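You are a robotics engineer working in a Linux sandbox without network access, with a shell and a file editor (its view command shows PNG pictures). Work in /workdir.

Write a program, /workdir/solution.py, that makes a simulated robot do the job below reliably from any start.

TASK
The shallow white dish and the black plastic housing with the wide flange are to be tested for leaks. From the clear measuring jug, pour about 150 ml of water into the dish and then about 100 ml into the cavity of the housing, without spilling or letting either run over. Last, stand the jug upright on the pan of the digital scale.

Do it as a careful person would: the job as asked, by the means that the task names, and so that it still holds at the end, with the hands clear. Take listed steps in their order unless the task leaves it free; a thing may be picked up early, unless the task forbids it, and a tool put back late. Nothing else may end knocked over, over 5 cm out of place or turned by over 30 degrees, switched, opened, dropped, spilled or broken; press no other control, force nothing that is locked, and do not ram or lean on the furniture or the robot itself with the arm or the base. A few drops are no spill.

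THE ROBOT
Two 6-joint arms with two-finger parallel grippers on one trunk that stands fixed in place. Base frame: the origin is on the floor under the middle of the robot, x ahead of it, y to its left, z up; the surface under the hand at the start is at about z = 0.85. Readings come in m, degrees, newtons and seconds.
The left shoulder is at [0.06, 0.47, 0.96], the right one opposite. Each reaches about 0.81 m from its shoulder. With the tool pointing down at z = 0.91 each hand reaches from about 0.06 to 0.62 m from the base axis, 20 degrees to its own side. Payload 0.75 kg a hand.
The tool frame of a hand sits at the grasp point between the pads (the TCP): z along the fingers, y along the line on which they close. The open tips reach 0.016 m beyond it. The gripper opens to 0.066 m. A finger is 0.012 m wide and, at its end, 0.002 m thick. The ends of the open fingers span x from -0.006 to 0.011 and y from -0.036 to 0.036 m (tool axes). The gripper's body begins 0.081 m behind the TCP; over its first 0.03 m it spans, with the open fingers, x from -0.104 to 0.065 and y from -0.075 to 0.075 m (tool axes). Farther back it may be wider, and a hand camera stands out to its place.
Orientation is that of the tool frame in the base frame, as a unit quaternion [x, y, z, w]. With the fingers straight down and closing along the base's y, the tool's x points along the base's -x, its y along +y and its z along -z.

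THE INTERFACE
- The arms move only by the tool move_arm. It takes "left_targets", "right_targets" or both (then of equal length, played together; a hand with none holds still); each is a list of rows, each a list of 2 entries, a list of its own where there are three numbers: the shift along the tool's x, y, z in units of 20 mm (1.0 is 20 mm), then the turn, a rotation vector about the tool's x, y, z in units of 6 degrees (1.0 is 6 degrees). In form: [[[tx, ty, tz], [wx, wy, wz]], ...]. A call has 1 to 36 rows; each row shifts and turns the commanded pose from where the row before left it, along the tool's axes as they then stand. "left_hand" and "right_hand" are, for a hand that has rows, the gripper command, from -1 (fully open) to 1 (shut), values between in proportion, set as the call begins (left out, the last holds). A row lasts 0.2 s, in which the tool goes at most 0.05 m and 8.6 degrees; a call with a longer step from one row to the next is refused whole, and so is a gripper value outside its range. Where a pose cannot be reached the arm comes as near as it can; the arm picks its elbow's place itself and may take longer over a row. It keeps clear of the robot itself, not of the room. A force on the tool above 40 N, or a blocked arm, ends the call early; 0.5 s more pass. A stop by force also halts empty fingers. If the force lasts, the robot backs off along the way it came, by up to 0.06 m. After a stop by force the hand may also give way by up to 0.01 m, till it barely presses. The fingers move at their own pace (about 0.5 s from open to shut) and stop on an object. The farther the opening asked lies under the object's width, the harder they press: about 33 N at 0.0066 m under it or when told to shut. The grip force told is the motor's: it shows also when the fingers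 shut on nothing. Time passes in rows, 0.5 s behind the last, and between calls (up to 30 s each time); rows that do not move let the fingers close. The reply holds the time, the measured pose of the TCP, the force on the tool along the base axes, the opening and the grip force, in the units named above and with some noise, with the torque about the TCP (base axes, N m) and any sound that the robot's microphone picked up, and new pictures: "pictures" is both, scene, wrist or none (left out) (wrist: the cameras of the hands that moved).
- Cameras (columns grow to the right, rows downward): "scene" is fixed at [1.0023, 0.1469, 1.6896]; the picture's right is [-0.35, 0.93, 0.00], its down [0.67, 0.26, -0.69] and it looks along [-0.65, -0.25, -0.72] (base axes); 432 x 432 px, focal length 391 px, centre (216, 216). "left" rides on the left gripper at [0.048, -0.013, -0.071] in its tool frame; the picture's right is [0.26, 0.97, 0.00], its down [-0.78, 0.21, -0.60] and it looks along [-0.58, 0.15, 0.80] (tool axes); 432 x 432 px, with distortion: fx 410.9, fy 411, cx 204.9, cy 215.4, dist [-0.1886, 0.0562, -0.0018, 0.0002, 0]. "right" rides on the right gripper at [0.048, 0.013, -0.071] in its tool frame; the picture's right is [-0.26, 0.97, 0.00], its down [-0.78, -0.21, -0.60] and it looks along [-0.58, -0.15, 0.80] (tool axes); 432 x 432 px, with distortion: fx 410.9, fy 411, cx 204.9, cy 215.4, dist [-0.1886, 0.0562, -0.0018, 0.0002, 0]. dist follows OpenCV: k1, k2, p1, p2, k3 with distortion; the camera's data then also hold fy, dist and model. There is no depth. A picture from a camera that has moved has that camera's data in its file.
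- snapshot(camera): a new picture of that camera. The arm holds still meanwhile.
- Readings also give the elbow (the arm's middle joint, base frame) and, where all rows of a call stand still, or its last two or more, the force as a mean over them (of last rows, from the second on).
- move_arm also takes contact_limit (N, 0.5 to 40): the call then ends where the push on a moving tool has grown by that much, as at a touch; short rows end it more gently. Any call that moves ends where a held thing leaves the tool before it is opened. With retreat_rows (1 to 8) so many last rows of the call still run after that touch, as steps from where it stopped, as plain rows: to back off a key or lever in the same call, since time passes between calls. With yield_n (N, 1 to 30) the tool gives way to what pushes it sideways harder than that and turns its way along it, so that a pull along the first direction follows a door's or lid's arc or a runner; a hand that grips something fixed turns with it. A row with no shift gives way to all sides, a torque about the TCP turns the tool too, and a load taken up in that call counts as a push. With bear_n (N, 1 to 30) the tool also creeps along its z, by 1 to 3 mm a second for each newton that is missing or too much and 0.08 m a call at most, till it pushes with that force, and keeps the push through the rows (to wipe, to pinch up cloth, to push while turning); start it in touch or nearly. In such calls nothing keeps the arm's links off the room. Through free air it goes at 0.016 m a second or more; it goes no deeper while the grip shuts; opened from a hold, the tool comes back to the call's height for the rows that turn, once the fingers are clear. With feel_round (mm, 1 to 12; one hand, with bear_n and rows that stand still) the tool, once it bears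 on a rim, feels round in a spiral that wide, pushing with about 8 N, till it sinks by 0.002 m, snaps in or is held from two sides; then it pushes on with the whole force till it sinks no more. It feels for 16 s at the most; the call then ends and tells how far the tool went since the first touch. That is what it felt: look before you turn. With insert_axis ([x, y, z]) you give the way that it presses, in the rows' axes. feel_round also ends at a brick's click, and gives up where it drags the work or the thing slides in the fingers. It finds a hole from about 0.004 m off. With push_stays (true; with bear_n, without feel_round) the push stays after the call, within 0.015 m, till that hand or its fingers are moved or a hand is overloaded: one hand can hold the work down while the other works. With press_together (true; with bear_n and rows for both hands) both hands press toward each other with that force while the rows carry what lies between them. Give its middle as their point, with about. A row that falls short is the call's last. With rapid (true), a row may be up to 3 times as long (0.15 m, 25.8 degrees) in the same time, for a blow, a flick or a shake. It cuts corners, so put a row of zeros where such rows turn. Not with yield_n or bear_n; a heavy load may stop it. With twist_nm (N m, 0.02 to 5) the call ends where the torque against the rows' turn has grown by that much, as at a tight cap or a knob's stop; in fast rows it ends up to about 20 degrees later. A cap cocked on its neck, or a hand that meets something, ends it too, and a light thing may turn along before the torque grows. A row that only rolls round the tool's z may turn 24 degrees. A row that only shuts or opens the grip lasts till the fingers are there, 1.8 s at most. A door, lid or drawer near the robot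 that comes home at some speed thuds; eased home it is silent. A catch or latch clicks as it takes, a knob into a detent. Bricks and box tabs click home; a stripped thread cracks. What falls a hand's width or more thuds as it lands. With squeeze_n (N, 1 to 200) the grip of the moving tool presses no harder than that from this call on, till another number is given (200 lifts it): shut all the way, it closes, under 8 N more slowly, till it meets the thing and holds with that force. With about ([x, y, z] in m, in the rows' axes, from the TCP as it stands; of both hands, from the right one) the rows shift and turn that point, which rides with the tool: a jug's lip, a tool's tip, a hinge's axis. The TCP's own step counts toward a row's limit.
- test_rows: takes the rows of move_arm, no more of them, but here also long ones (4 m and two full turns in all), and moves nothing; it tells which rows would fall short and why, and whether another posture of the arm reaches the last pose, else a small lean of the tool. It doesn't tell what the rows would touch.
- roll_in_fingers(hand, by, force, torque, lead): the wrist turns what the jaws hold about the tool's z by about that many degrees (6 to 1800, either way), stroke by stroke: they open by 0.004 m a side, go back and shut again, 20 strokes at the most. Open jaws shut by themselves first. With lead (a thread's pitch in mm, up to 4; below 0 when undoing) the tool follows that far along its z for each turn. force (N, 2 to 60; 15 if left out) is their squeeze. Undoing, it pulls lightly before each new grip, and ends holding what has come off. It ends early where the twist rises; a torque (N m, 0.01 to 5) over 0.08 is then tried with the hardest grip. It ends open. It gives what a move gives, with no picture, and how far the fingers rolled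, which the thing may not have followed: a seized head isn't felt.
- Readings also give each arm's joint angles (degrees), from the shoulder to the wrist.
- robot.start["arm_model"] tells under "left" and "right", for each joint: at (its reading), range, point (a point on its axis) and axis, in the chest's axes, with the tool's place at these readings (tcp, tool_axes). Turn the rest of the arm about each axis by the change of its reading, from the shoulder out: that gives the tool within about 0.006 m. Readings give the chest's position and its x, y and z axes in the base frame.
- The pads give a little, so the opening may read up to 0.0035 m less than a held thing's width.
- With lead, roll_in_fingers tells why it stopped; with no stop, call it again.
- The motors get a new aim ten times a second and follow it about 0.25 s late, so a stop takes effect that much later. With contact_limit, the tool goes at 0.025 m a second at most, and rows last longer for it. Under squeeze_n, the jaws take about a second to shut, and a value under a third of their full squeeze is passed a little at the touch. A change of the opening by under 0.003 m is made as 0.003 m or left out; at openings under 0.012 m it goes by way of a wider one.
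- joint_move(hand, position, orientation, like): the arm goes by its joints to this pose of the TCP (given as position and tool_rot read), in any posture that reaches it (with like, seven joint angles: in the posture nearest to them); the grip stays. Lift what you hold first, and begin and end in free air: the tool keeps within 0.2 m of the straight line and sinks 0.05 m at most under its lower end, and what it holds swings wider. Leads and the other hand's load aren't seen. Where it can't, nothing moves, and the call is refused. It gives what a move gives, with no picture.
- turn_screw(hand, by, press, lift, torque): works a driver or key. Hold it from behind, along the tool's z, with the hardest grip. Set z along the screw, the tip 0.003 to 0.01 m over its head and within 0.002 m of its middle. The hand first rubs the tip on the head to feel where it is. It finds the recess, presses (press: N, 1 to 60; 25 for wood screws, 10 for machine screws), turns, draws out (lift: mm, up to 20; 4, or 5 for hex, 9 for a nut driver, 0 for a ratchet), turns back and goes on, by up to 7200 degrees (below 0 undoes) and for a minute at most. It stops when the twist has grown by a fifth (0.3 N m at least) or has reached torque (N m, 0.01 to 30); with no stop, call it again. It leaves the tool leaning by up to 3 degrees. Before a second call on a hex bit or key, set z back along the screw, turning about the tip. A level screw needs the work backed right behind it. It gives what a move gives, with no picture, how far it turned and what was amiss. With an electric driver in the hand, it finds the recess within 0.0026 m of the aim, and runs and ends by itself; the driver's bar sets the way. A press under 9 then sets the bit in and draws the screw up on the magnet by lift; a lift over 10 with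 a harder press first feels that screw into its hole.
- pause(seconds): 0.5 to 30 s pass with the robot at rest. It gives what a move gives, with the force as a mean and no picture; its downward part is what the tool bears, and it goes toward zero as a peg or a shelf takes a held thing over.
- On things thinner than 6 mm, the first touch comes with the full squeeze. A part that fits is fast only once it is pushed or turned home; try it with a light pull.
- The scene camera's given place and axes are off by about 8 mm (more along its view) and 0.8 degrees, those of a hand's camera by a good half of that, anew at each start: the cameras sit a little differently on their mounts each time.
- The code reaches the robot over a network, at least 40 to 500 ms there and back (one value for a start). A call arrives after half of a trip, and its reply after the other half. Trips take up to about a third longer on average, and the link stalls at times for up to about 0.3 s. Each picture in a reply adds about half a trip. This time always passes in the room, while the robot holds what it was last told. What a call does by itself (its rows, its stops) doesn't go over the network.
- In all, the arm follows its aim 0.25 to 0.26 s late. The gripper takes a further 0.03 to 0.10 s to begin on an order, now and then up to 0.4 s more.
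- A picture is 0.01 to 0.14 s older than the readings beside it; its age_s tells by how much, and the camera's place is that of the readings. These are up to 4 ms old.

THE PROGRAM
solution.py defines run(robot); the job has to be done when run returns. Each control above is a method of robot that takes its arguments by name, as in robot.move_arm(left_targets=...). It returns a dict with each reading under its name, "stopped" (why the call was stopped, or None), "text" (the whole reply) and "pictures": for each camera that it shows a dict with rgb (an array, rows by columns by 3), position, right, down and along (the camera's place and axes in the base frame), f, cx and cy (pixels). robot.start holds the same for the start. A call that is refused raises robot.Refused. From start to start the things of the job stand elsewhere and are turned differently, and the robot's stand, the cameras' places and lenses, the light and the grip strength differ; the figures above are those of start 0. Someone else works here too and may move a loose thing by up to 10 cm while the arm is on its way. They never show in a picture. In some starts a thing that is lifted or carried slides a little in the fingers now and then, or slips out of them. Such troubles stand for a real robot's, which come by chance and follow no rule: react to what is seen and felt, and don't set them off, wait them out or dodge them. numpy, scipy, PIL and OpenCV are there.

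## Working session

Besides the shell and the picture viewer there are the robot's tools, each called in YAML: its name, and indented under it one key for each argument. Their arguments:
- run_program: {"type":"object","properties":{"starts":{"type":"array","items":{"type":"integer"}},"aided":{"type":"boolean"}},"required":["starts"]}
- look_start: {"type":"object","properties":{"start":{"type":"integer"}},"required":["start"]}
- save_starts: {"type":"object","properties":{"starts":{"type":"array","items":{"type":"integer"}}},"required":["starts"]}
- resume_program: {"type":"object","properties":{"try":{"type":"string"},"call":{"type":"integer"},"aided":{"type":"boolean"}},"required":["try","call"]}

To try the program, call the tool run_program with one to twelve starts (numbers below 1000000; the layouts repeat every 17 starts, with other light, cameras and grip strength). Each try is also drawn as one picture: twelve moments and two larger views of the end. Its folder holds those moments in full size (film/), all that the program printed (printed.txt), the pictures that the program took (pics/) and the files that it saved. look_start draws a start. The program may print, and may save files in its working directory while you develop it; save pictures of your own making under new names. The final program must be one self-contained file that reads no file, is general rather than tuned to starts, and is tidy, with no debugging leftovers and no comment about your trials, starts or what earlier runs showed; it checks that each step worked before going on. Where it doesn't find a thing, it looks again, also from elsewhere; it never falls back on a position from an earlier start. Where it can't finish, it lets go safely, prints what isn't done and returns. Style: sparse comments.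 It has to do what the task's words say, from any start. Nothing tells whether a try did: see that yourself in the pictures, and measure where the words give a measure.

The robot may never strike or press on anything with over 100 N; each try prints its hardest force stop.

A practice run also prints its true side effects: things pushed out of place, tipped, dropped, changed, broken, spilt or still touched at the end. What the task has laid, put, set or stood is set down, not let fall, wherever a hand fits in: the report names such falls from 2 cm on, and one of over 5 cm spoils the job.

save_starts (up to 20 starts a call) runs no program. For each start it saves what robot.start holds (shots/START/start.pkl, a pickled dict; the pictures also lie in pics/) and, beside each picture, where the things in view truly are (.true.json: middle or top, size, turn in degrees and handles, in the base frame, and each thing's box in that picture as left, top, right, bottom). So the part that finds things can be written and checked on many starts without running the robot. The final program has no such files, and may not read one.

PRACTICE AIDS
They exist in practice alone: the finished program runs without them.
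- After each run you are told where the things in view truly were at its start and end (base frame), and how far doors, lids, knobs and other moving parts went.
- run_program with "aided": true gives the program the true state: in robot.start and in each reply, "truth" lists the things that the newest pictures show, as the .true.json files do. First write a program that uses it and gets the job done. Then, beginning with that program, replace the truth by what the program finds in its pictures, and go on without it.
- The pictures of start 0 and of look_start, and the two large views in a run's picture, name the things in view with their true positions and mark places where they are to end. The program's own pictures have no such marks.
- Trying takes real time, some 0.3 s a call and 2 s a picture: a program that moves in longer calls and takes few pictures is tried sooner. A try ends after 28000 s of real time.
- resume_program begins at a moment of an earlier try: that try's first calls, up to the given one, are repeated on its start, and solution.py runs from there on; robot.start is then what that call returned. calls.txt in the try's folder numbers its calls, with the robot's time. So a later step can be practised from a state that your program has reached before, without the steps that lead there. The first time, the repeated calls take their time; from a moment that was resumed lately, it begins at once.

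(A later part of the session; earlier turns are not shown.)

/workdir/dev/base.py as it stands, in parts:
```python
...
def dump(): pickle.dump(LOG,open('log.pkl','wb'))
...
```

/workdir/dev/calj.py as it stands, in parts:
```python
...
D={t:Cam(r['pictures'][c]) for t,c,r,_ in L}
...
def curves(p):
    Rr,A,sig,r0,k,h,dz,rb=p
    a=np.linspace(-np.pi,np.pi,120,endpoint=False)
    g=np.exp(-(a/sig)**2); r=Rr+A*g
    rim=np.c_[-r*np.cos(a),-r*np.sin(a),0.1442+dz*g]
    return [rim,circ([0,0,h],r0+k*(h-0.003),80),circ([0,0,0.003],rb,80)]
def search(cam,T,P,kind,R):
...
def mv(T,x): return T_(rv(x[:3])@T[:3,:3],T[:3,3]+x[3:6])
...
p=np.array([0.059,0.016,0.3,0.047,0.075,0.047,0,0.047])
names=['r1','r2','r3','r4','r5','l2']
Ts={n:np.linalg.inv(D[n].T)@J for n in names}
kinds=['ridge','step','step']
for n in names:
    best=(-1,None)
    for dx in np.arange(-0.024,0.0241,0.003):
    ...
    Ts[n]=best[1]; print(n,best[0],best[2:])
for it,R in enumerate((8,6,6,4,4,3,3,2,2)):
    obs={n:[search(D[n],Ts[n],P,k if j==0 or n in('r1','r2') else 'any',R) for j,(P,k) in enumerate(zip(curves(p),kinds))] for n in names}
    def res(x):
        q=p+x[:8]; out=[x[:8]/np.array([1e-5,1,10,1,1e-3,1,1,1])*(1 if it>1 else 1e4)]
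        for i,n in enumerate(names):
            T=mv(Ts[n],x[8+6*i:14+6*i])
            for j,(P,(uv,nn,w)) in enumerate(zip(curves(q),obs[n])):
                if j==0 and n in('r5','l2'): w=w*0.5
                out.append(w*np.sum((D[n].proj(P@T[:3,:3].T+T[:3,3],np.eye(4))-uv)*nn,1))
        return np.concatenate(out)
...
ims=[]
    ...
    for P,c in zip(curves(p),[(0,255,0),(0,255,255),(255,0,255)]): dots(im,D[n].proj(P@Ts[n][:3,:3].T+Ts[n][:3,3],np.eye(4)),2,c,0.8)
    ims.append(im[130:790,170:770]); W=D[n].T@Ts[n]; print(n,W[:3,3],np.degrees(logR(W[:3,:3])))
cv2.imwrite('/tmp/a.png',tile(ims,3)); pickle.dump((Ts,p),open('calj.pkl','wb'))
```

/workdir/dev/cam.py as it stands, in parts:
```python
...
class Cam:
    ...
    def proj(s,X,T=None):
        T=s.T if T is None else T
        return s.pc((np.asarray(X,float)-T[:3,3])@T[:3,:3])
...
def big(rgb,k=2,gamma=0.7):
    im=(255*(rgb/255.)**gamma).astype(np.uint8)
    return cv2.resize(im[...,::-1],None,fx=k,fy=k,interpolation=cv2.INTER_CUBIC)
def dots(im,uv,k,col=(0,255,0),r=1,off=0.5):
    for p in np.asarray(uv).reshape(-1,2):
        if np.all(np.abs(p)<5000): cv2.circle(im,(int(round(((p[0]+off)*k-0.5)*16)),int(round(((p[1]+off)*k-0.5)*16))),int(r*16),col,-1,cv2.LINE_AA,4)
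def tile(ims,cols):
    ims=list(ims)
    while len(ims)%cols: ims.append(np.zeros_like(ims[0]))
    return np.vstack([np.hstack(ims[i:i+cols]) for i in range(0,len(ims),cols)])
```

View /tmp/a.png

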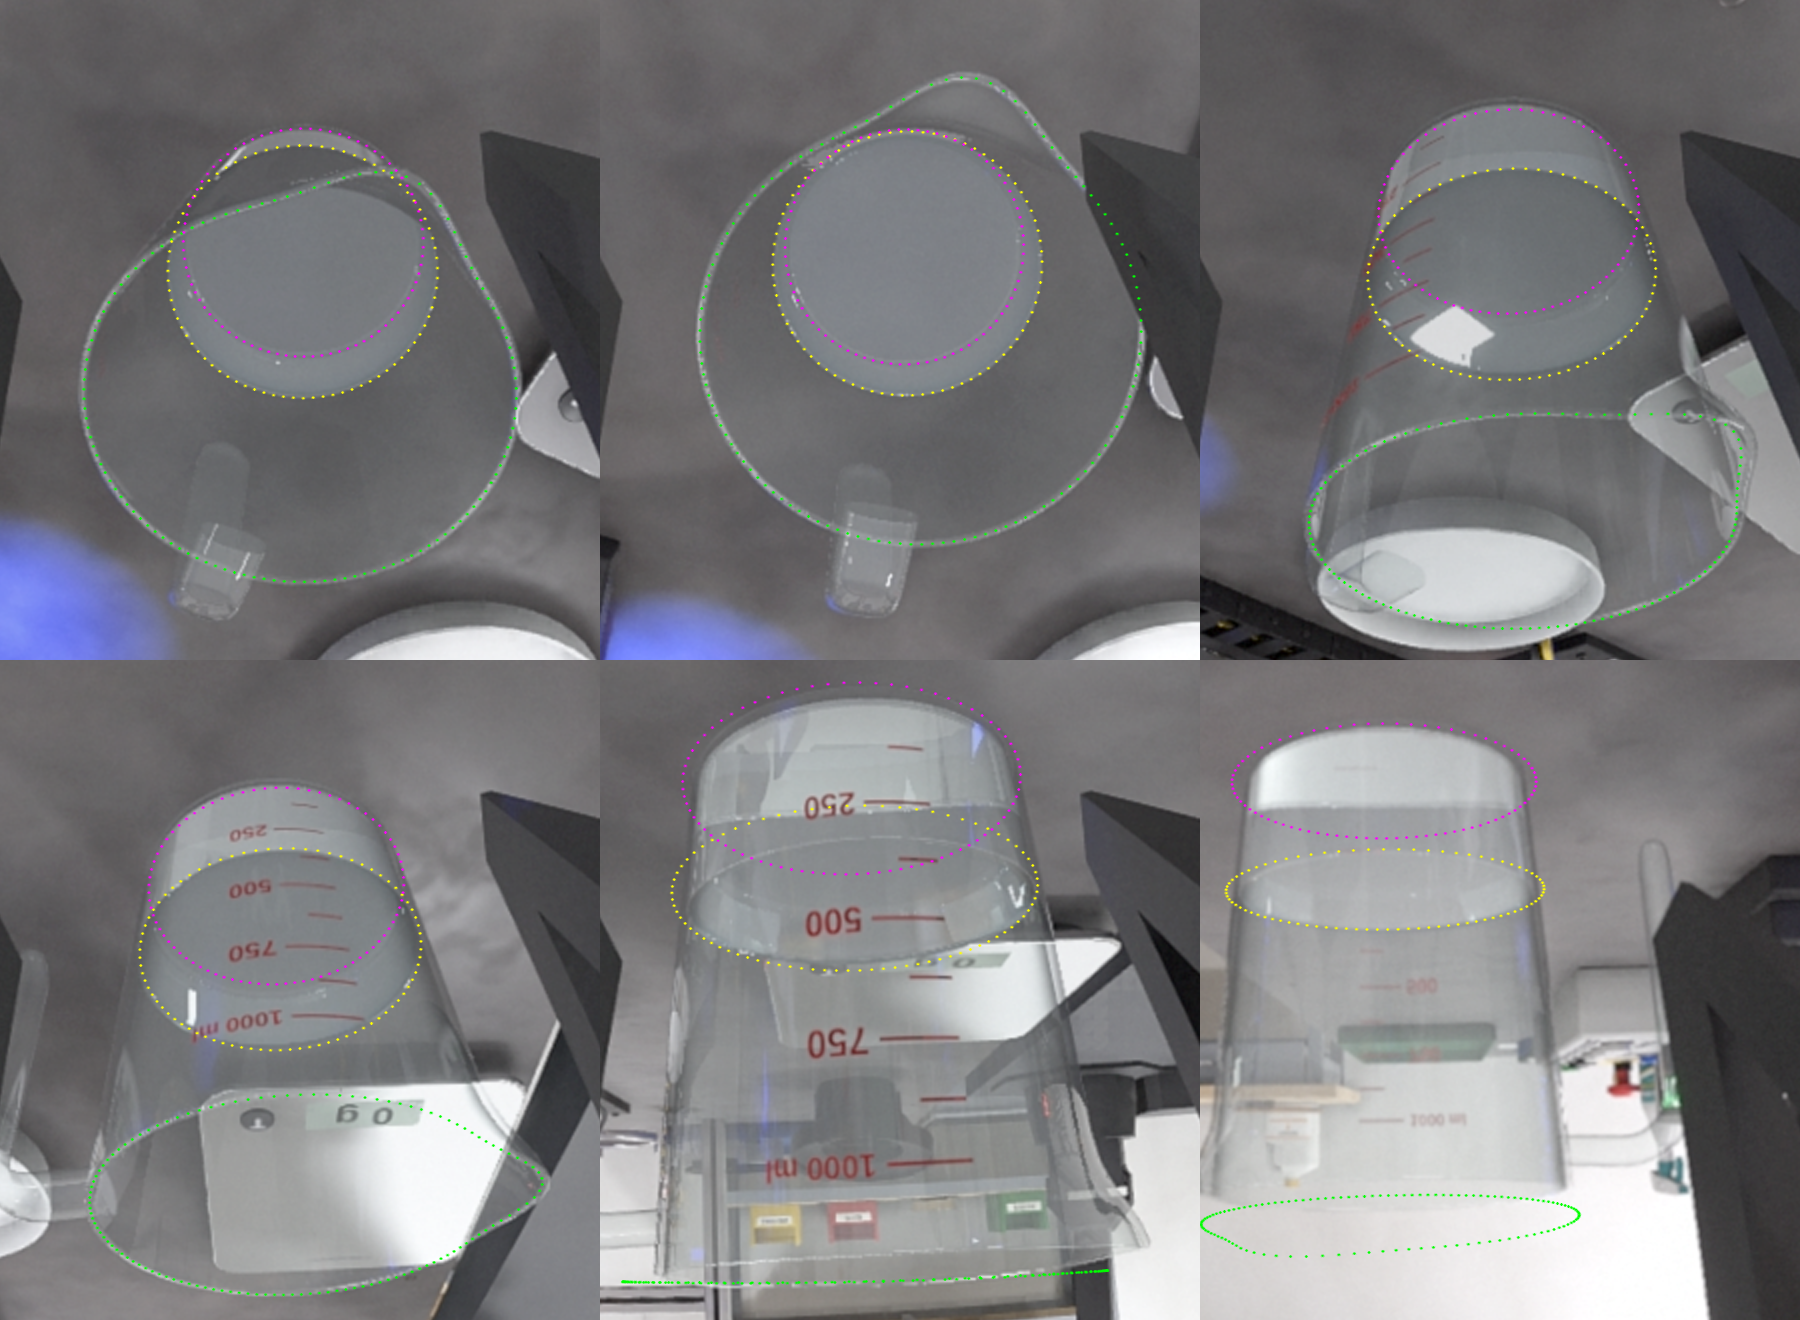

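```bash
cd /workdir/dev; python3 - <<'EOF'
s=open('calj.py').read()
a=s.index("for n in names:\n    best"); b=s.index("for it,R in enumerate")
s=s[:a]+'''T0,p=pickle.load(open('calj.pkl','rb')); p[7]=0.048
for n in names[:4]: Ts[n]=T0[n]
Ts['r5']=np.linalg.inv(D['r5'].T)@D['r4'].T@Ts['r4']
def near(P,T):
    c=np.linalg.inv(T)[:3,3]; return (P[:,:2]@c[:2]/np.linalg.norm(P[:,:2],axis=1)/np.linalg.norm(c[:2]))>0.35
for n in ('r5','l2'):
    best=(-1,None)
    for dx in np.arange(-0.024,0.0241,0.002):
        for dy in np.arange(-0.024,0.0241,0.002):
          for dz in (-0.01,0,0.01):
            T=mv(Ts[n],np.r_[-dy/0.25,dx/0.25,0,dx,dy,dz]); C=curves(p)
            sc=search(D[n],T,C[1][::2],'any',2)[2].mean()+search(D[n],T,C[2],'step',2)[2][near(C[2],T)].mean()
            if sc>best[0]: best=(sc,T,dx,dy)
    Ts[n]=best[1]; print(n,best[0],best[2:])
'''+s[b:]
s=s.replace("if j==0 and n in('r5','l2'): w=w*0.5","if j==0 and n in('r5','l2'): w=w*0.0\n                if j==2: w=w*near(P,Ts[n])*(n!='r2')")
s=s.replace("for i,n in enumerate(names):\n            T=mv","out.append(x[8:]*30)\n        for i,n in enumerate(names):\n            T=mv")
s=s.replace("(8,6,6,4,4,3,3,2,2)","(5,5,4,4,3,3,2,2,2,2)").replace("pickle.dump((Ts,p),open('calj.pkl','wb'))","pickle.dump((Ts,p),open('calj2.pkl','wb'))").replace("im[130:790,170:770]","im[130:790,170:770]").replace("tile(ims,3)","tile(ims[3:],3)")
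open('calj2.py','w').write(s)
EOF
python3 calj2.py
```

```text
r5 1.9224725454153908 (np.float64(-0.01199999999999999), np.float64(-0.009999999999999988))
l2 1.894457482854105 (np.float64(0.0020000000000000226), np.float64(0.018000000000000037))
5 [0.059  0.0117 0.3066 0.0491 0.075  0.0418 0.0002 0.0492] 0.14496465452470111
5 [0.059  0.0116 0.3066 0.049  0.075  0.0419 0.0002 0.0495] 0.10459952809964186
4 [0.059  0.0116 0.3039 0.0489 0.075  0.0423 0.0011 0.0496] 0.09048891366025602
4 [0.059  0.0116 0.3028 0.0488 0.075  0.0427 0.0013 0.0494] 0.048266922484446396
3 [0.059  0.0116 0.3021 0.0487 0.075  0.0431 0.0014 0.0493] 0.030160159309267007
3 [0.059  0.0116 0.3023 0.0486 0.075  0.0433 0.0014 0.0492] 0.029446097180015958
2 [0.059  0.0116 0.3017 0.0486 0.075  0.0435 0.0014 0.0491] 0.020795364279325185
2 [0.059  0.0116 0.3019 0.0486 0.075  0.0436 0.0014 0.049 ] 0.010353977527364115
2 [0.059  0.0116 0.3014 0.0486 0.075  0.0437 0.0014 0.049 ] 0.006039595041641527
2 [0.059  0.0116 0.3012 0.0486 0.075  0.0437 0.0014 0.049 ] 0.005308271040948793
r1 [ 0.3696 -0.2606  0.8412] [4.9451 1.1784 7.172 ]
r2 [ 0.3707 -0.2612  0.8405] [5.523  0.9636 7.1216]
r3 [ 0.3803 -0.2629  0.856 ] [ 3.8865 -0.7527 11.5293]
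r4 [ 0.3764 -0.2646  0.8559] [ 3.5549 -1.578   9.2828]
r5 [ 0.387  -0.2395  0.8351] [ 0.587  -4.9721  8.9615]
l2 [ 0.3707 -0.3069  0.8608] [-0.9737  1.2761  6.4035]
```

View /tmp/a.png

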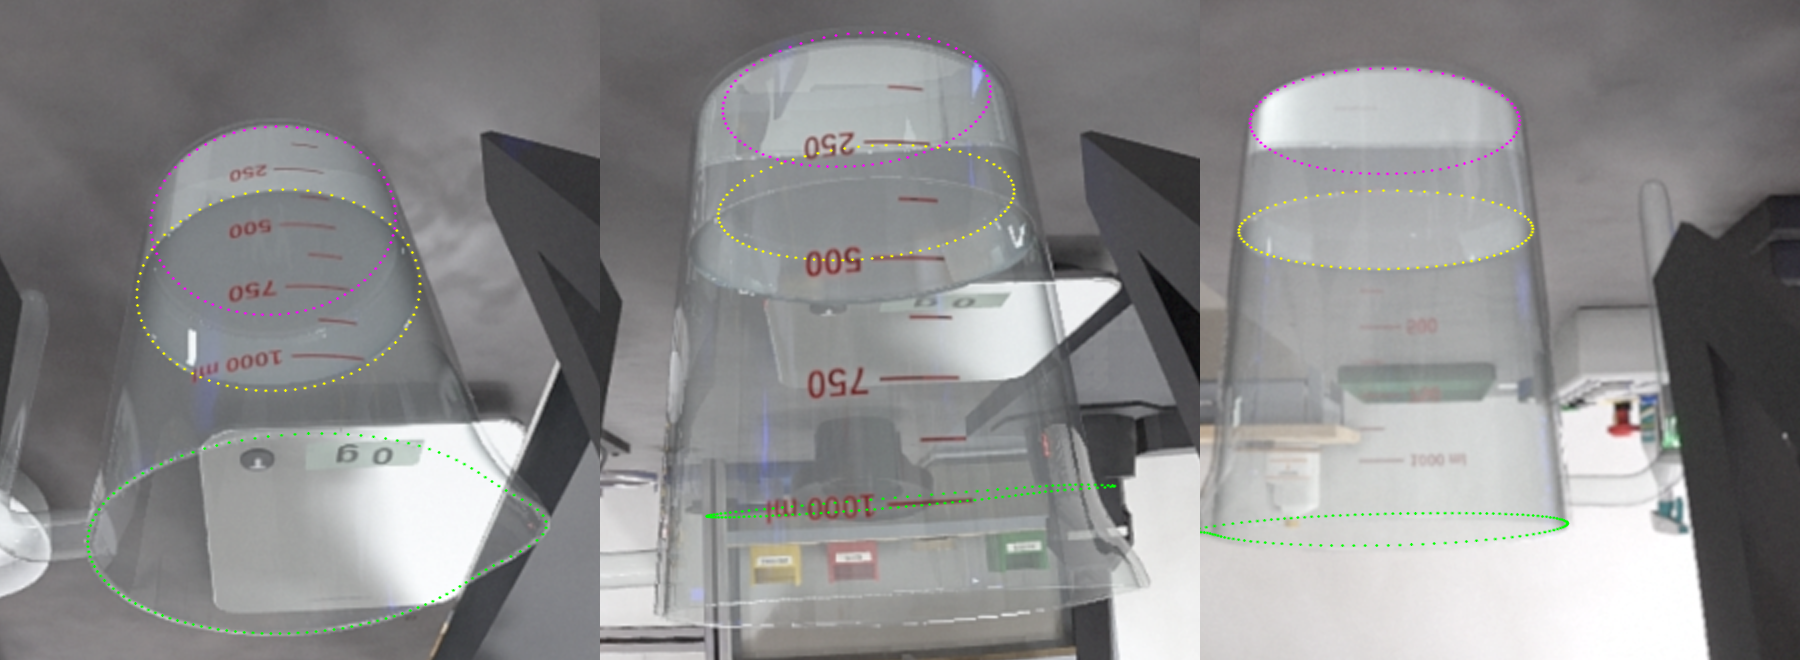

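```bash
cd /workdir/dev; python3 - <<'EOF'
from cam import *
L=pickle.load(open('/workdir/runs/003_start9/log.pkl','rb'))
D={t:Cam(r['pictures'][c]) for t,c,r,_ in L}
L=pickle.load(open('/workdir/runs/002_start0/log.pkl','rb'))
D.update({t:Cam(r['pictures'][c]) for t,c,r,_ in L})
def rect(cam,c,z,half,res,gam=0.55):
    a=np.arange(-half,half,res); Y,X=np.meshgrid(c[1]-a,c[0]-a)
    uv=cam.proj(np.stack([X,Y,np.full_like(X,z)],-1)).astype(np.float32)
    im=cv2.remap(big(cam.rgb,1,gam),uv[...,0],uv[...,1],cv2.INTER_CUBIC)
    for g in np.arange(-0.12,0.121,0.02):
        k=int(round((half+g)/res))
        for g2 in np.arange(-0.12,0.121,0.02): cv2.circle(im,(k,int(round((half+g2)/res))),1,(0,255,0) if abs(g)>.001 and abs(g2)>.001 else (0,0,255),-1)
    return im
a=[rect(D['f'],(0.363,0.235),0.945,0.1,0.2/560),rect(D['h1'],(0.346,0.32),0.945,0.1,0.2/560),rect(D['scale'],(0.325,-0.04),0.868,0.14,0.28/560,1)]
b=[big(D['h2'].rgb[90:370,70:350],2,0.45),big(D['e'].rgb[40:320,70:350],2,0.55),big(D['dish'].rgb[100:380,110:390],2,1.6)]
cv2.imwrite('/tmp/a.png',tile([x[:560,:560] for x in a+b],3))
EOF
```

```text
(no output)
```

View /tmp/a.png

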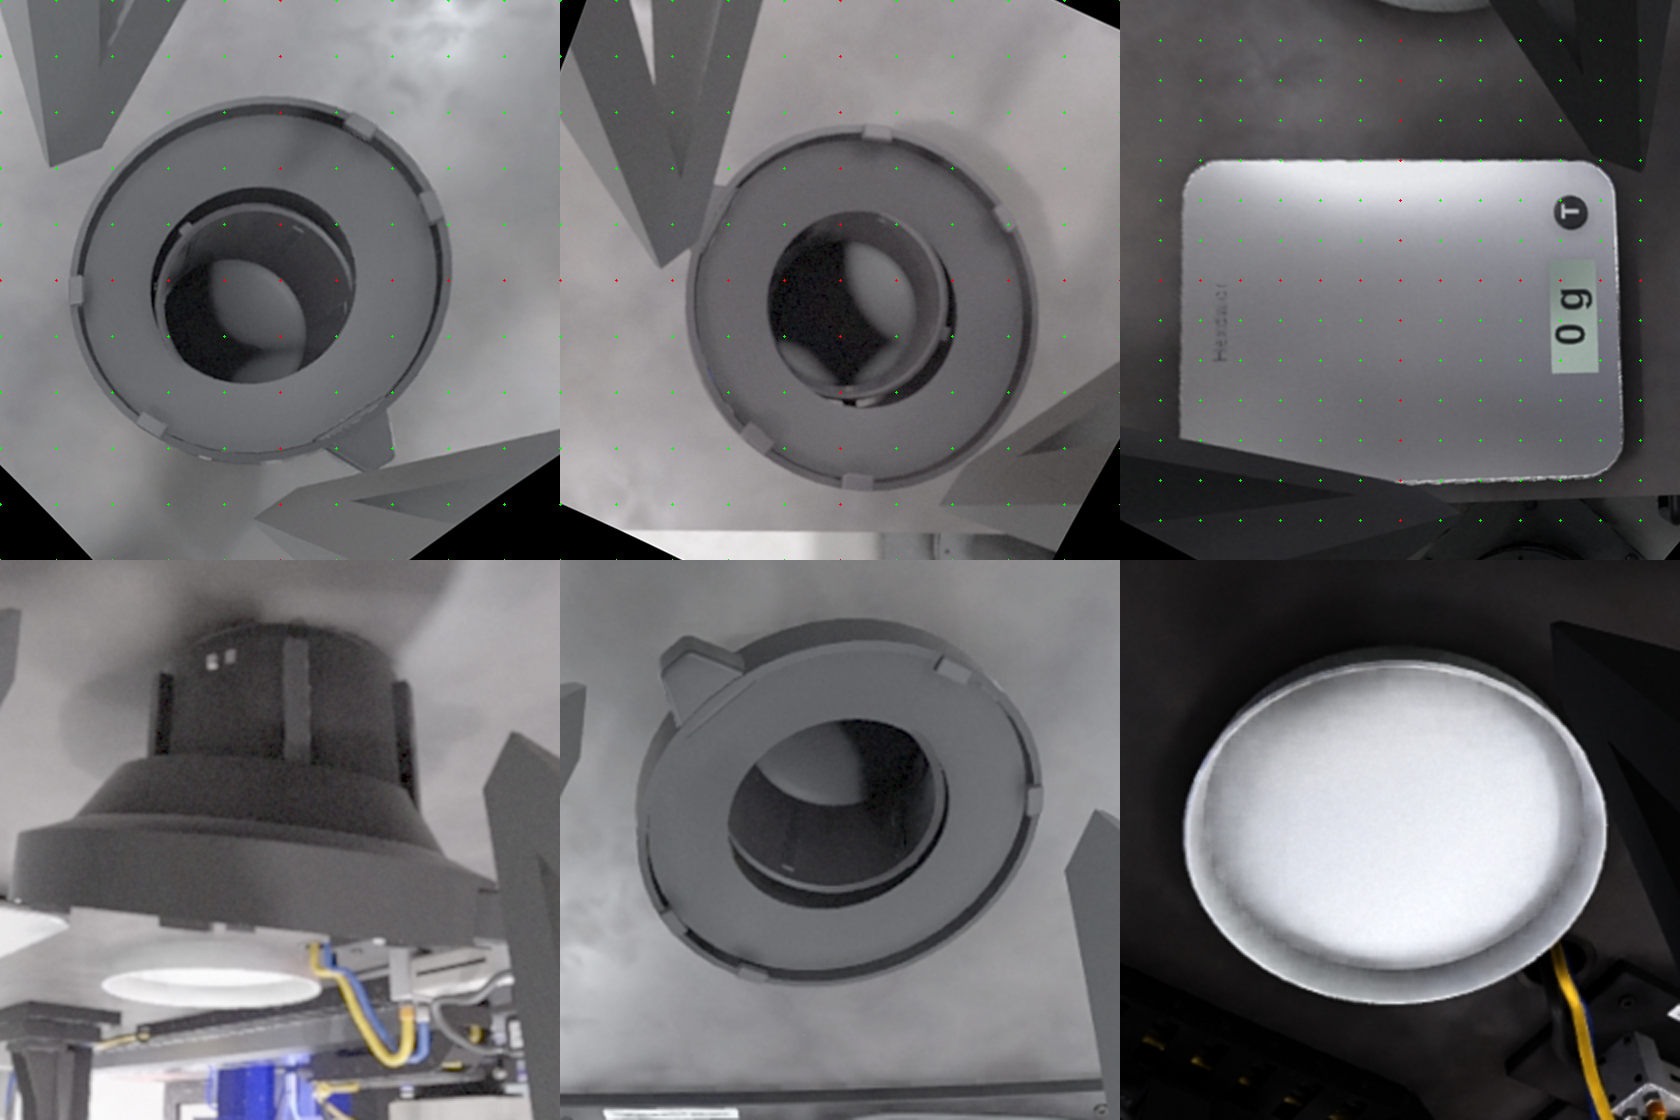

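```bash
mkdir -p /workdir/src && cd /workdir/src && cat > a_geometry.py <<'EOF'
"""Pour 150 ml into the dish and 100 ml into the housing, then stand the jug on the scale."""
import itertools
from dataclasses import dataclass, field

import cv2
import numpy as np
from scipy.ndimage import gaussian_filter1d, map_coordinates
from scipy.optimize import least_squares
from scipy.spatial.transform import Rotation

inv = np.linalg.inv
norm = np.linalg.norm

TABLE = 0.85


# ---------------------------------------------------------------- geometry

def turn(vector):
    return Rotation.from_rotvec(np.asarray(vector, float)).as_matrix()


def turn_of(rotation):
    return Rotation.from_matrix(rotation).as_rotvec()


def about_axis(axis, degrees):
    c, s = np.cos(np.radians(degrees)), np.sin(np.radians(degrees))
    i, j = (axis + 1) % 3, (axis + 2) % 3
    rotation = np.eye(3)
    rotation[i, i], rotation[i, j], rotation[j, i], rotation[j, j] = c, -s, s, c
    return rotation


def rot_y(degrees):
    return about_axis(1, degrees)


def rot_z(degrees):
    return about_axis(2, degrees)


def frame(rotation=None, origin=(0, 0, 0)):
    pose = np.eye(4)
    if rotation is not None:
        pose[:3, :3] = rotation
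    pose[:3, 3] = origin
    return pose


def apply(pose, points):
    return np.asarray(points) @ pose[:3, :3].T + pose[:3, 3]


def shifted(pose, shift):
    return frame(pose[:3, :3], pose[:3, 3] + shift)


def unit(vectors):
    vectors = np.asarray(vectors, float)
    return vectors / np.maximum(norm(vectors, axis=-1, keepdims=True), 1e-12)


def wrap(degrees):
    return (degrees + 180) % 360 - 180


def heading(vector):
    return np.degrees(np.arctan2(vector[1], vector[0]))


def toward(degrees):
    return rot_z(degrees)[:, 0]


def angle_between(a, b):
    return np.degrees(np.arccos(np.clip(unit(a) @ unit(b), -1, 1)))


def distance(a, b):
    """Shift (m) and turn (degrees) between two poses."""
    return norm(a[:3, 3] - b[:3, 3]), np.degrees(norm(turn_of(a[:3, :3].T @ b[:3, :3])))


def blend(a, b, share):
    rotation = a[:3, :3] @ turn(share * turn_of(a[:3, :3].T @ b[:3, :3]))
    return frame(rotation, a[:3, 3] + share * (b[:3, 3] - a[:3, 3]))


def camera_axes(right, down, along):
    u, _, vt = np.linalg.svd(np.array([right, down, along], float).T)
    return u @ vt


def circle(radius, z, count=64):
    angle = np.linspace(0, 2 * np.pi, count, endpoint=False)
    return np.c_[radius * np.cos(angle), radius * np.sin(angle), z + 0 * angle]


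EOF
cat > b_vision.py <<'EOF'
# ---------------------------------------------------------------- pictures

RIDGE, BRIGHT, DARK, EDGE = range(4)
DIRECTIONS = 16

# Where a hand's open fingers stand in its own picture.
FINGERS = {
    "right": [[(0, 228), (80, 170), (112, 215), (72, 432), (0, 432)],
              [(312, 112), (432, 140), (432, 390), (312, 175)]],
    "left": [[(0, 120), (96, 98), (96, 160), (0, 350)],
             [(335, 160), (432, 222), (432, 432), (345, 432), (302, 205)]],
}


class View:
    """A picture with its camera model. The pose is the one that the robot reads."""

    def __init__(self, picture, camera):
        self.camera = camera
        self.rgb = np.asarray(picture["rgb"], np.float32)
        self.pose = frame(camera_axes(picture["right"], picture["down"], picture["along"]),
                          picture["position"])
        self.focal = np.array([picture["f"], picture.get("fy", picture["f"])])
        self.centre = np.array([picture["cx"], picture["cy"]]) - 0.5
        self.dist = np.asarray(picture.get("dist", np.zeros(5)), float)
        gray = self.rgb.mean(2)
        self.gray = np.log(gray + 0.25 * np.median(gray) + 3)
        self.free = np.ones(gray.shape, np.uint8)
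        for outline in FINGERS.get(camera, []):
            cv2.fillPoly(self.free, [np.array(outline, np.int32)], 0)
        self._maps = {}

    def project(self, points):
        depth = np.maximum(points[..., 2], 1e-3)
        x, y = points[..., 0] / depth, points[..., 1] / depth
        r2 = np.minimum(x * x + y * y, 1.5)
        k1, k2, p1, p2, k3 = self.dist
        gain = 1 + r2 * (k1 + r2 * (k2 + r2 * k3))
        return np.stack([x * gain + 2 * p1 * x * y + p2 * (r2 + 2 * x * x),
                         y * gain + p1 * (r2 + 2 * y * y) + 2 * p2 * x * y], -1) * self.focal + self.centre

    def pixels(self, uv):
        """Rows, columns and whether the scene can be seen there."""
        height, width = self.free.shape
        col = np.clip(np.rint(uv[..., 0]), 0, width - 1).astype(int)
        row = np.clip(np.rint(uv[..., 1]), 0, height - 1).astype(int)
        inside = (col > 2) & (col < width - 3) & (row > 2) & (row < height - 3)
        return row, col, inside & (self.free[row, col] > 0)

    def outline(self, points, tangents):
        """Picture points, tangents and outward normals of a loop given in camera axes."""
        uv = self.project(points)
        along = unit(self.project(points + 1e-4 * tangents) - uv)
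        return uv, along, np.stack([-along[..., 1], along[..., 0]], -1)

    def evidence(self, kind, slack):
        """For each direction, how much each pixel looks like a contour of that kind."""
        if (kind, slack) in self._maps:
            return self._maps[kind, slack]
        maps = []
        disc = cv2.getStructuringElement(cv2.MORPH_ELLIPSE, (2 * slack + 1,) * 2)
        y, x = np.mgrid[-7:8, -7:8].astype(np.float32)
        for index in range(DIRECTIONS):
            c, s = toward(360 * index / DIRECTIONS)[:2]
            across, along = c * x + s * y, c * y - s * x

            def strip(offset, c=across, a=along):
                kernel = np.exp(-0.5 * ((c - offset) / 0.9) ** 2 - 0.5 * (a / 2.8) ** 2)
                return cv2.filter2D(self.gray, -1, kernel / kernel.sum())

            if kind == RIDGE:
                contrast = strip(0) - np.maximum(strip(-3), strip(3))
            else:
                contrast = strip(-1.5) - strip(1.5)
                contrast = {BRIGHT: contrast, DARK: -contrast, EDGE: np.abs(contrast)}[kind]
            maps.append(np.maximum(contrast, 0))
        maps = np.array(maps)
        maps = np.maximum(maps - np.roll(maps, DIRECTIONS // 4, 0), 0) * (maps >= 0.75 * maps.max(0))
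        maps = maps / (maps + (0.03 if kind == RIDGE else 0.08))
        maps = np.array([cv2.dilate(m, disc) for m in maps])
        clutter = cv2.blur(maps.mean(0), (21, 21))
        self._maps[kind, slack] = maps - clutter
        return self._maps[kind, slack]


@dataclass
class Contour:
    """Points of an object, running anticlockwise round what lies inside."""
    points: np.ndarray
    kind: int
    weight: object = 1.0
    tangents: np.ndarray = None

    def __post_init__(self):
        if self.tangents is None:
            self.tangents = unit(np.roll(self.points, -1, 0) - np.roll(self.points, 1, 0))
        self.weight = self.weight * np.ones(len(self.points))


def scan(view, contours, poses, slack=3):
    """Score the contours at many poses (base frame) at once."""
    poses = inv(view.pose) @ poses
    rotations = poses[:, :3, :3].transpose(0, 2, 1)
    total, seen, whole = 0, 0, 0
    for contour in contours:
        uv, _, normal = view.outline(contour.points @ rotations + poses[:, None, :3, 3],
                                     contour.tangents @ rotations)
        direction = np.rint(np.arctan2(normal[..., 1], normal[..., 0]) * DIRECTIONS / (2 * np.pi))
        row, col, visible = view.pixels(uv)
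        value = view.evidence(contour.kind, slack)[direction.astype(int) % DIRECTIONS, row, col]
        total = total + (value * visible) @ contour.weight
        seen = seen + visible @ contour.weight
        whole += contour.weight.sum()
    return total / (0.5 * seen + 0.5 * whole)


def match(view, contour, pose, reach):
    """The nearest fitting edge along each point's normal: place, normal, trust, visibility."""
    uv, along, normal = view.outline(apply(pose, contour.points), contour.tangents @ pose[:3, :3].T)
    offsets = np.arange(-reach - 6, reach + 6.01, 0.5)
    grid = (uv[:, None, None] + offsets[None, :, None, None] * normal[:, None, None]
            + np.arange(-2.5, 2.6, 1.25)[None, None, :, None] * along[:, None, None])
    profile = map_coordinates(view.gray, [grid[..., 1], grid[..., 0]], order=1, mode="nearest").mean(2)
    if contour.kind == RIDGE:
        profile = gaussian_filter1d(profile, 1.8, axis=1)
        contrast = profile - np.maximum(np.roll(profile, 7, 1), np.roll(profile, -7, 1))
        sharp = 2 * profile - np.roll(profile, 4, 1) - np.roll(profile, -4, 1)
    else:
        contrast = -5 * gaussian_filter1d(profile, 1.8, axis=1, order=1)
        sharp = contrast = {BRIGHT: contrast, DARK: -contrast, EDGE: np.abs(contrast)}[contour.kind]
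    peak = (sharp >= np.roll(sharp, 1, 1)) & (sharp > np.roll(sharp, -1, 1)) & (np.abs(offsets) <= reach)
    strength = np.maximum(contrast, 0) * peak
    strength = strength / (strength + 0.04)
    best = np.argmax(strength * np.exp(-0.4 * (offsets / reach) ** 2), 1).clip(1, len(offsets) - 2)
    index = np.arange(len(uv))
    before, at, after = (sharp[index, best + k] for k in (-1, 0, 1))
    fine = 0.25 * (after - before) / np.maximum(2 * at - before - after, 1e-9)
    offset = offsets[best] + np.clip(fine, -0.25, 0.25)
    visible = view.pixels(uv)[2]
    trust = np.clip((strength[index, best] - 0.2) / 0.4, 0, 1) * visible
    return uv + offset[:, None] * normal, normal, trust, visible, offset


@dataclass
class Sighting:
    view: View
    in_camera: np.ndarray
    shape: np.ndarray
    support: list
    seen: list
    spread: np.ndarray = field(default=None, repr=False)

    @property
    def pose(self):
        """The pose in the base frame as this camera's arm reads it."""
        return self.view.pose @ self.in_camera


def refine(view, model, pose, shape=(), shape_sd=(), tilt_sd=5.0, yaw_sd=30.0, shift_sd=0.05,
           reaches=(6, 4, 3, 2, 1.5), prior=None):
    """Fit the pose and shape numbers of model(shape, eye) to the picture's edges."""
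    to_camera = inv(view.pose)
    prior = pose if prior is None else prior
    shape = first = np.array(shape, float)
    turn_sd = np.radians([tilt_sd, tilt_sd, yaw_sd])

    def moved(x):
        return frame(turn(x[:3]) @ pose[:3, :3], pose[:3, 3] + x[3:6])

    for reach in reaches:
        eye = apply(inv(pose), view.pose[:3, 3])
        contours = model(shape, eye)
        found = [match(view, c, to_camera @ pose, reach) for c in contours]
        targets = np.vstack([f[0] for f in found])
        normals = np.vstack([f[1] for f in found])
        weights = np.concatenate([f[2] * c.weight for f, c in zip(found, contours)])
        softness = 0.35 * reach

        def misfit(x):
            trial = moved(x)
            points = np.vstack([c.points for c in (model(shape + x[6:], eye) if len(shape) else contours)])
            error = np.sum((view.project(apply(to_camera @ trial, points)) - targets) * normals, 1)
            error = softness * np.sign(error) * np.sqrt(np.log1p((error / softness) ** 2))
            return np.concatenate([np.sqrt(weights) * error,
                                   turn_of(trial[:3, :3] @ prior[:3, :3].T) / turn_sd,
                                   (trial[:3, 3] - prior[:3, 3]) / shift_sd,
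                                   (shape + x[6:] - first) / np.array(shape_sd)])

        scale = np.r_[0.02, 0.02, 0.02, 0.002, 0.002, 0.002, 0.1 * np.array(shape_sd)]
        result = least_squares(misfit, np.zeros(len(scale)), x_scale=scale, method="lm", max_nfev=12 * len(scale))
        pose, shape = moved(result.x), shape + result.x[6:]
    support, seen = [], []
    for contour in model(shape, apply(inv(pose), view.pose[:3, 3])):
        _, _, trust, visible, offset = match(view, contour, to_camera @ pose, 2.5)
        counted = contour.weight * visible
        support.append(counted @ (trust * (np.abs(offset) < 1.1)) / max(counted.sum(), 1e-6))
        seen.append(counted.sum() / max(contour.weight.sum(), 1e-6))
    spread = np.sqrt(np.diag(np.linalg.pinv(result.jac.T @ result.jac)))
    return Sighting(view, to_camera @ pose, shape, support, seen, spread)


EOF
cat > /tmp/c2.py <<'EOF'
import sys; sys.path.insert(0,'/workdir/dev')
exec(open('/workdir/src/a_geometry.py').read()); exec(open('/workdir/src/b_vision.py').read())
import pickle
from cam import big,dots,tile
np.set_printoptions(precision=4,suppress=True,linewidth=160)
D={}
for run in ('003_start9','002_start0'):
    for t,c,r,_ in pickle.load(open(f'/workdir/runs/{run}/log.pkl','rb')): D[t]=View(r['pictures'][c],c)
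def grid(c,half,step,zs,yaws=(0,)):
    g=np.arange(-half,half+1e-6,step)
    return np.array([frame(rot_z(a),(c[0]+x,c[1]+y,0.85+z)) for x in g for y in g for z in zs for a in yaws])
def hous(s,eye):
    P=circle(0.069,0.096); far=P[:,:2]@unit(eye[:2])<0.01
    return [Contour(circle(s[0],s[1]),DARK),Contour(P,DARK,far*1.0),Contour(circle(0.069,s[2]),DARK,(P[:,:2]@unit(eye[:2])>0.04)*1.0)]
def dish(s,eye):
    P=circle(0.092,0.022); c=P[:,:2]@unit(eye[:2])/0.092
    return [Contour(P,BRIGHT,(c<0.3)*1.0),Contour(circle(s[0],0.0),BRIGHT,(c>0.7)*1.0),Contour(circle(s[1],0.022),BRIGHT,(c>0.5)*1.0)]
ims=[]
for n,m,c,s0 in [('e',hous,(0.367,0.23),[0.037,0.096,0.078]),('f',hous,(0.367,0.23),[0.037,0.096,0.078]),('h1',hous,(0.346,0.32),[0.037,0.096,0.078]),('dish',dish,(0.596,-0.081),[0.085,0.091])]:
    v=D[n]; G=grid(c,0.05,0.003,np.arange(-0.02,0.021,0.005)); eye=v.pose[:3,3]-[c[0],c[1],0.85]
    sc=scan(v,m(s0,eye)[:2],G); T=G[np.argmax(sc)]
    S=refine(v,m,T,s0,[0.005,0.0005 if m is hous else 0.005,0.01][:len(s0)],reaches=(8,6,4,3,2,1.5))
    print(n,sc.max(),S.pose[:3,3],np.degrees(turn_of(S.pose[:3,:3])),S.shape,np.round(S.support,2))
    im=big(v.rgb,1.5,0.6); im[cv2.resize(v.free,None,fx=1.5,fy=1.5)==0]//=2
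    for C in m(S.shape,eye): dots(im,v.project(apply(S.in_camera,C.points[C.weight>0])),1.5)
    ims.append(im)
cv2.imwrite('/tmp/a.png',tile(ims,2))
EOF
python3 /tmp/c2.py
```

```text
e 0.6037773998698803 [0.2669 0.2473 0.999 ] [-3.2974 -2.0529 -7.5111] [0.0369 0.096  0.078 ] [0.07 0.21 0.  ]
f 0.6244662018922659 [0.3432 0.2638 0.9292] [ 2.2138 -0.4552  4.8265] [0.0381 0.096  0.0797] [0.2  0.06 0.03]
h1 0.5860820891325955 [0.3314 0.318  0.8733] [1.1136 0.6156 1.365 ] [0.0371 0.096  0.0792] [0.06 0.2  0.05]
dish 0.4738613563003363 [ 0.6199 -0.0337  0.8802] [5.3365 2.8177 1.1968] [0.083 0.089] [0.13 0.12 0.17]
```

View /tmp/a.png

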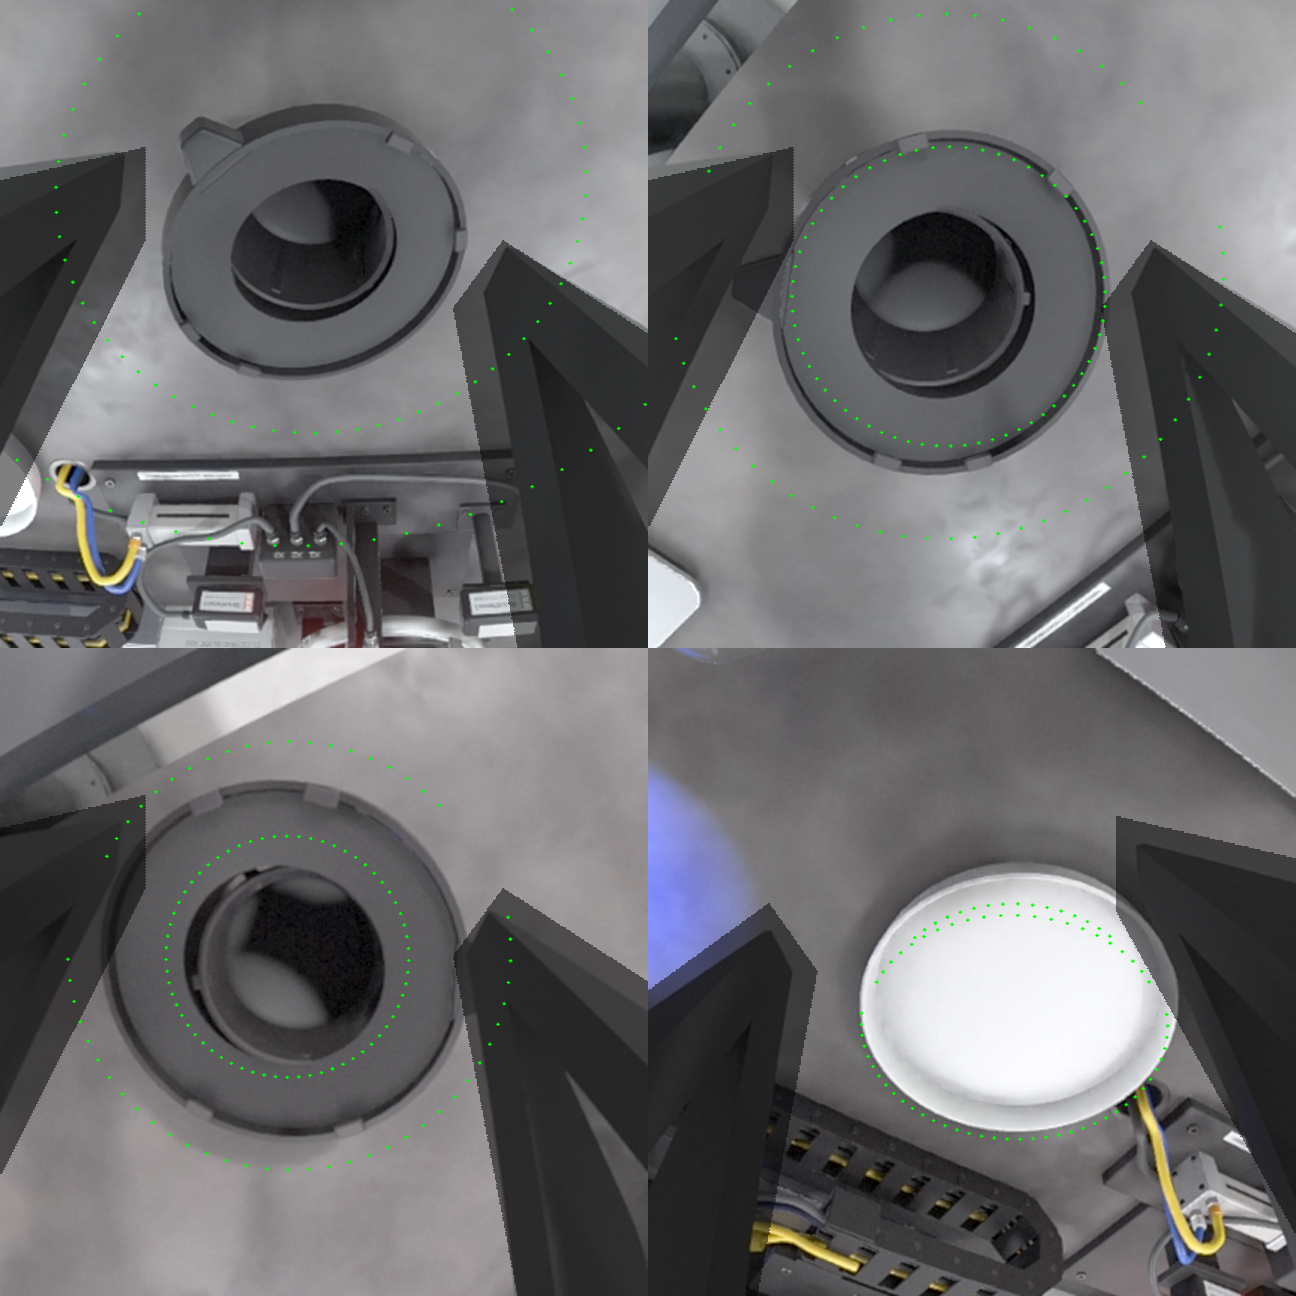

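```bash
cd /workdir/dev; cat > /tmp/c3.py <<'EOF'
src=open('/tmp/c2.py').read().split("ims=[]")[0]; exec(src)
v=D['e']; c=(0.367,0.23); s0=[0.037,0.096,0.078]
G=grid(c,0.05,0.003,np.arange(-0.02,0.021,0.005)); eye=v.pose[:3,3]-[c[0],c[1],0.85]
sc=scan(v,hous(s0,eye)[:2],G); T=G[np.argmax(sc)]; print(T[:3,3])
f=match(v,hous(s0,eye)[0],inv(v.pose)@T,8); print(f[2],f[4])
S=refine(v,hous,T,s0,[0.005,0.0005,0.01],reaches=(8,)); print(S.pose[:3,3],S.support)
EOF
python3 /tmp/c3.py
```

```text
[0.365 0.243 0.83 ]
[1. 1. 1. 1. 1. 1. 1. 1. 1. 1. 1. 1. 1. 1. 1. 1. 1. 1. 1. 1. 1. 1. 1. 1. 1. 1. 1. 1. 1. 1. 1. 1. 1. 1. 1. 1. 1. 1. 1. 1. 1. 1. 1. 1. 1. 1. 1. 1. 1. 1. 1. 1. 1.
 1. 1. 1. 1. 1. 1. 1. 1. 1. 1. 1.] [-3.0763 -3.5188 -3.7629 -3.951  -4.0925 -4.0848 -4.1057 -4.0018 -3.7288 -3.3747 -2.8253 -2.1629 -1.4004 -0.4616  0.5607  1.6235  2.8841  4.0875 -2.1321
 -0.9152  0.9955  2.4254  4.179   5.4961  6.9559  7.509   6.9428  6.2352  5.3818  4.5186  3.4249  2.5927  1.6866  0.7373 -0.0679 -0.7999 -1.3803 -1.837
 -2.3382 -2.5694 -2.8883 -3.0035 -2.9127 -2.7139 -2.4866 -2.1685 -1.6712 -1.3899 -0.9784 -0.2852 -0.2629  0.2405  0.4051  0.5133  0.4773  0.3643  0.0591
 -0.1746 -0.5229 -1.0204 -1.5077 -1.9814 -2.4888 -2.7878]
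[0.2678 0.2486 0.9889] [np.float64(0.042754461616277696), np.float64(0.1875), np.float64(0.0)]
```

```bash
cd /workdir/src; python3 - <<'EOF'
s=open('b_vision.py').read()
a=s.index("def refine(")
s=s[:a]+'''def refine(view, model, pose, shape=(), shape_sd=(), tilt_sd=5.0, yaw_sd=30.0, shift_sd=0.05,
           reaches=(6, 4, 3, 2, 1.5), prior=None):
    """Fit the pose and the shape numbers of model(shape, eye) to the picture's edges."""
    to_camera = inv(view.pose)
    prior = pose if prior is None else prior
    shape = first = np.array(shape, float)
    sd = np.r_[np.radians([tilt_sd, tilt_sd, yaw_sd]), [shift_sd] * 3, shape_sd]

    def moved(step):
        return frame(turn(step[:3]) @ pose[:3, :3], pose[:3, 3] + step[3:6]), shape + step[6:]

    for reach in reaches:
        eye = apply(inv(pose), view.pose[:3, 3])
        contours = model(shape, eye)
        found = [match(view, c, to_camera @ pose, reach) for c in contours]
        targets, normals = (np.vstack([f[k] for f in found]) for k in (0, 1))
        weights = np.concatenate([f[2] * c.weight for f, c in zip(found, contours)])

        def misfit(step):
            at, numbers = moved(step)
            points = np.vstack([c.points for c in (model(numbers, eye) if step[6:].any() else contours)])
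            return np.sum((view.project(apply(to_camera @ at, points)) - targets) * normals, 1)

        step = np.zeros(len(sd))
        error = misfit(step)
        slopes = np.array([(misfit(1e-5 * axis) - error) / 1e-5 for axis in np.eye(len(sd))]).T
        strain = np.r_[turn_of(pose[:3, :3] @ prior[:3, :3].T), pose[:3, 3] - prior[:3, 3], shape - first]
        for softness in (1.0, 0.6, 0.4, 0.3, 0.3):
            robust = weights / (1 + ((error + slopes @ step) / (softness * reach)) ** 2) ** 2
            information = slopes.T @ (robust[:, None] * slopes) + np.diag(sd ** -2.0)
            step = -np.linalg.solve(information, slopes.T @ (robust * error) + strain / sd ** 2)
        pose, shape = moved(step)
    support, seen = [], []
    for contour in model(shape, apply(inv(pose), view.pose[:3, 3])):
        _, _, trust, visible, offset = match(view, contour, to_camera @ pose, 2.5)
        counted = contour.weight * visible
        support.append(counted @ (trust * (np.abs(offset) < 1.1)) / max(counted.sum(), 1e-6))
        seen.append(counted.sum() / max(contour.weight.sum(), 1e-6))
    return Sighting(view, to_camera @ pose, shape, np.array(support), np.array(seen),
                    np.sqrt(np.diag(inv(information))))


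'''
open('b_vision.py','w').write(s)
EOF
sed -i 's/from scipy.optimize import least_squares\n//' a_geometry.py; sed -i '/least_squares/d' a_geometry.py; sed -i 's/np.arange(-0.02,0.021,0.005)/np.arange(-0.03,0.021,0.005)/' /tmp/c2.py; python3 /tmp/c2.py
```

```text
e 0.6037773998698803 [0.3586 0.2295 0.8367] [-9.5609  1.5269  0.3272] [0.0369 0.0959 0.0958] [0.56 0.74 0.63]
f 0.6244662018922659 [0.3664 0.2331 0.8388] [-6.0779 -0.9949  0.1927] [0.0372 0.096  0.0755] [0.61 0.69 0.5 ]
h1 0.5860820891325955 [0.3338 0.3231 0.8319] [8.1108 2.5261 0.201 ] [0.0382 0.096  0.077 ] [0.7  0.86 0.5 ]
dish 0.4738613563003363 [ 0.6284 -0.035   0.8477] [ 3.5665 -7.7443  0.5702] [0.0887 0.0922] [0.53 0.38 0.71]
```

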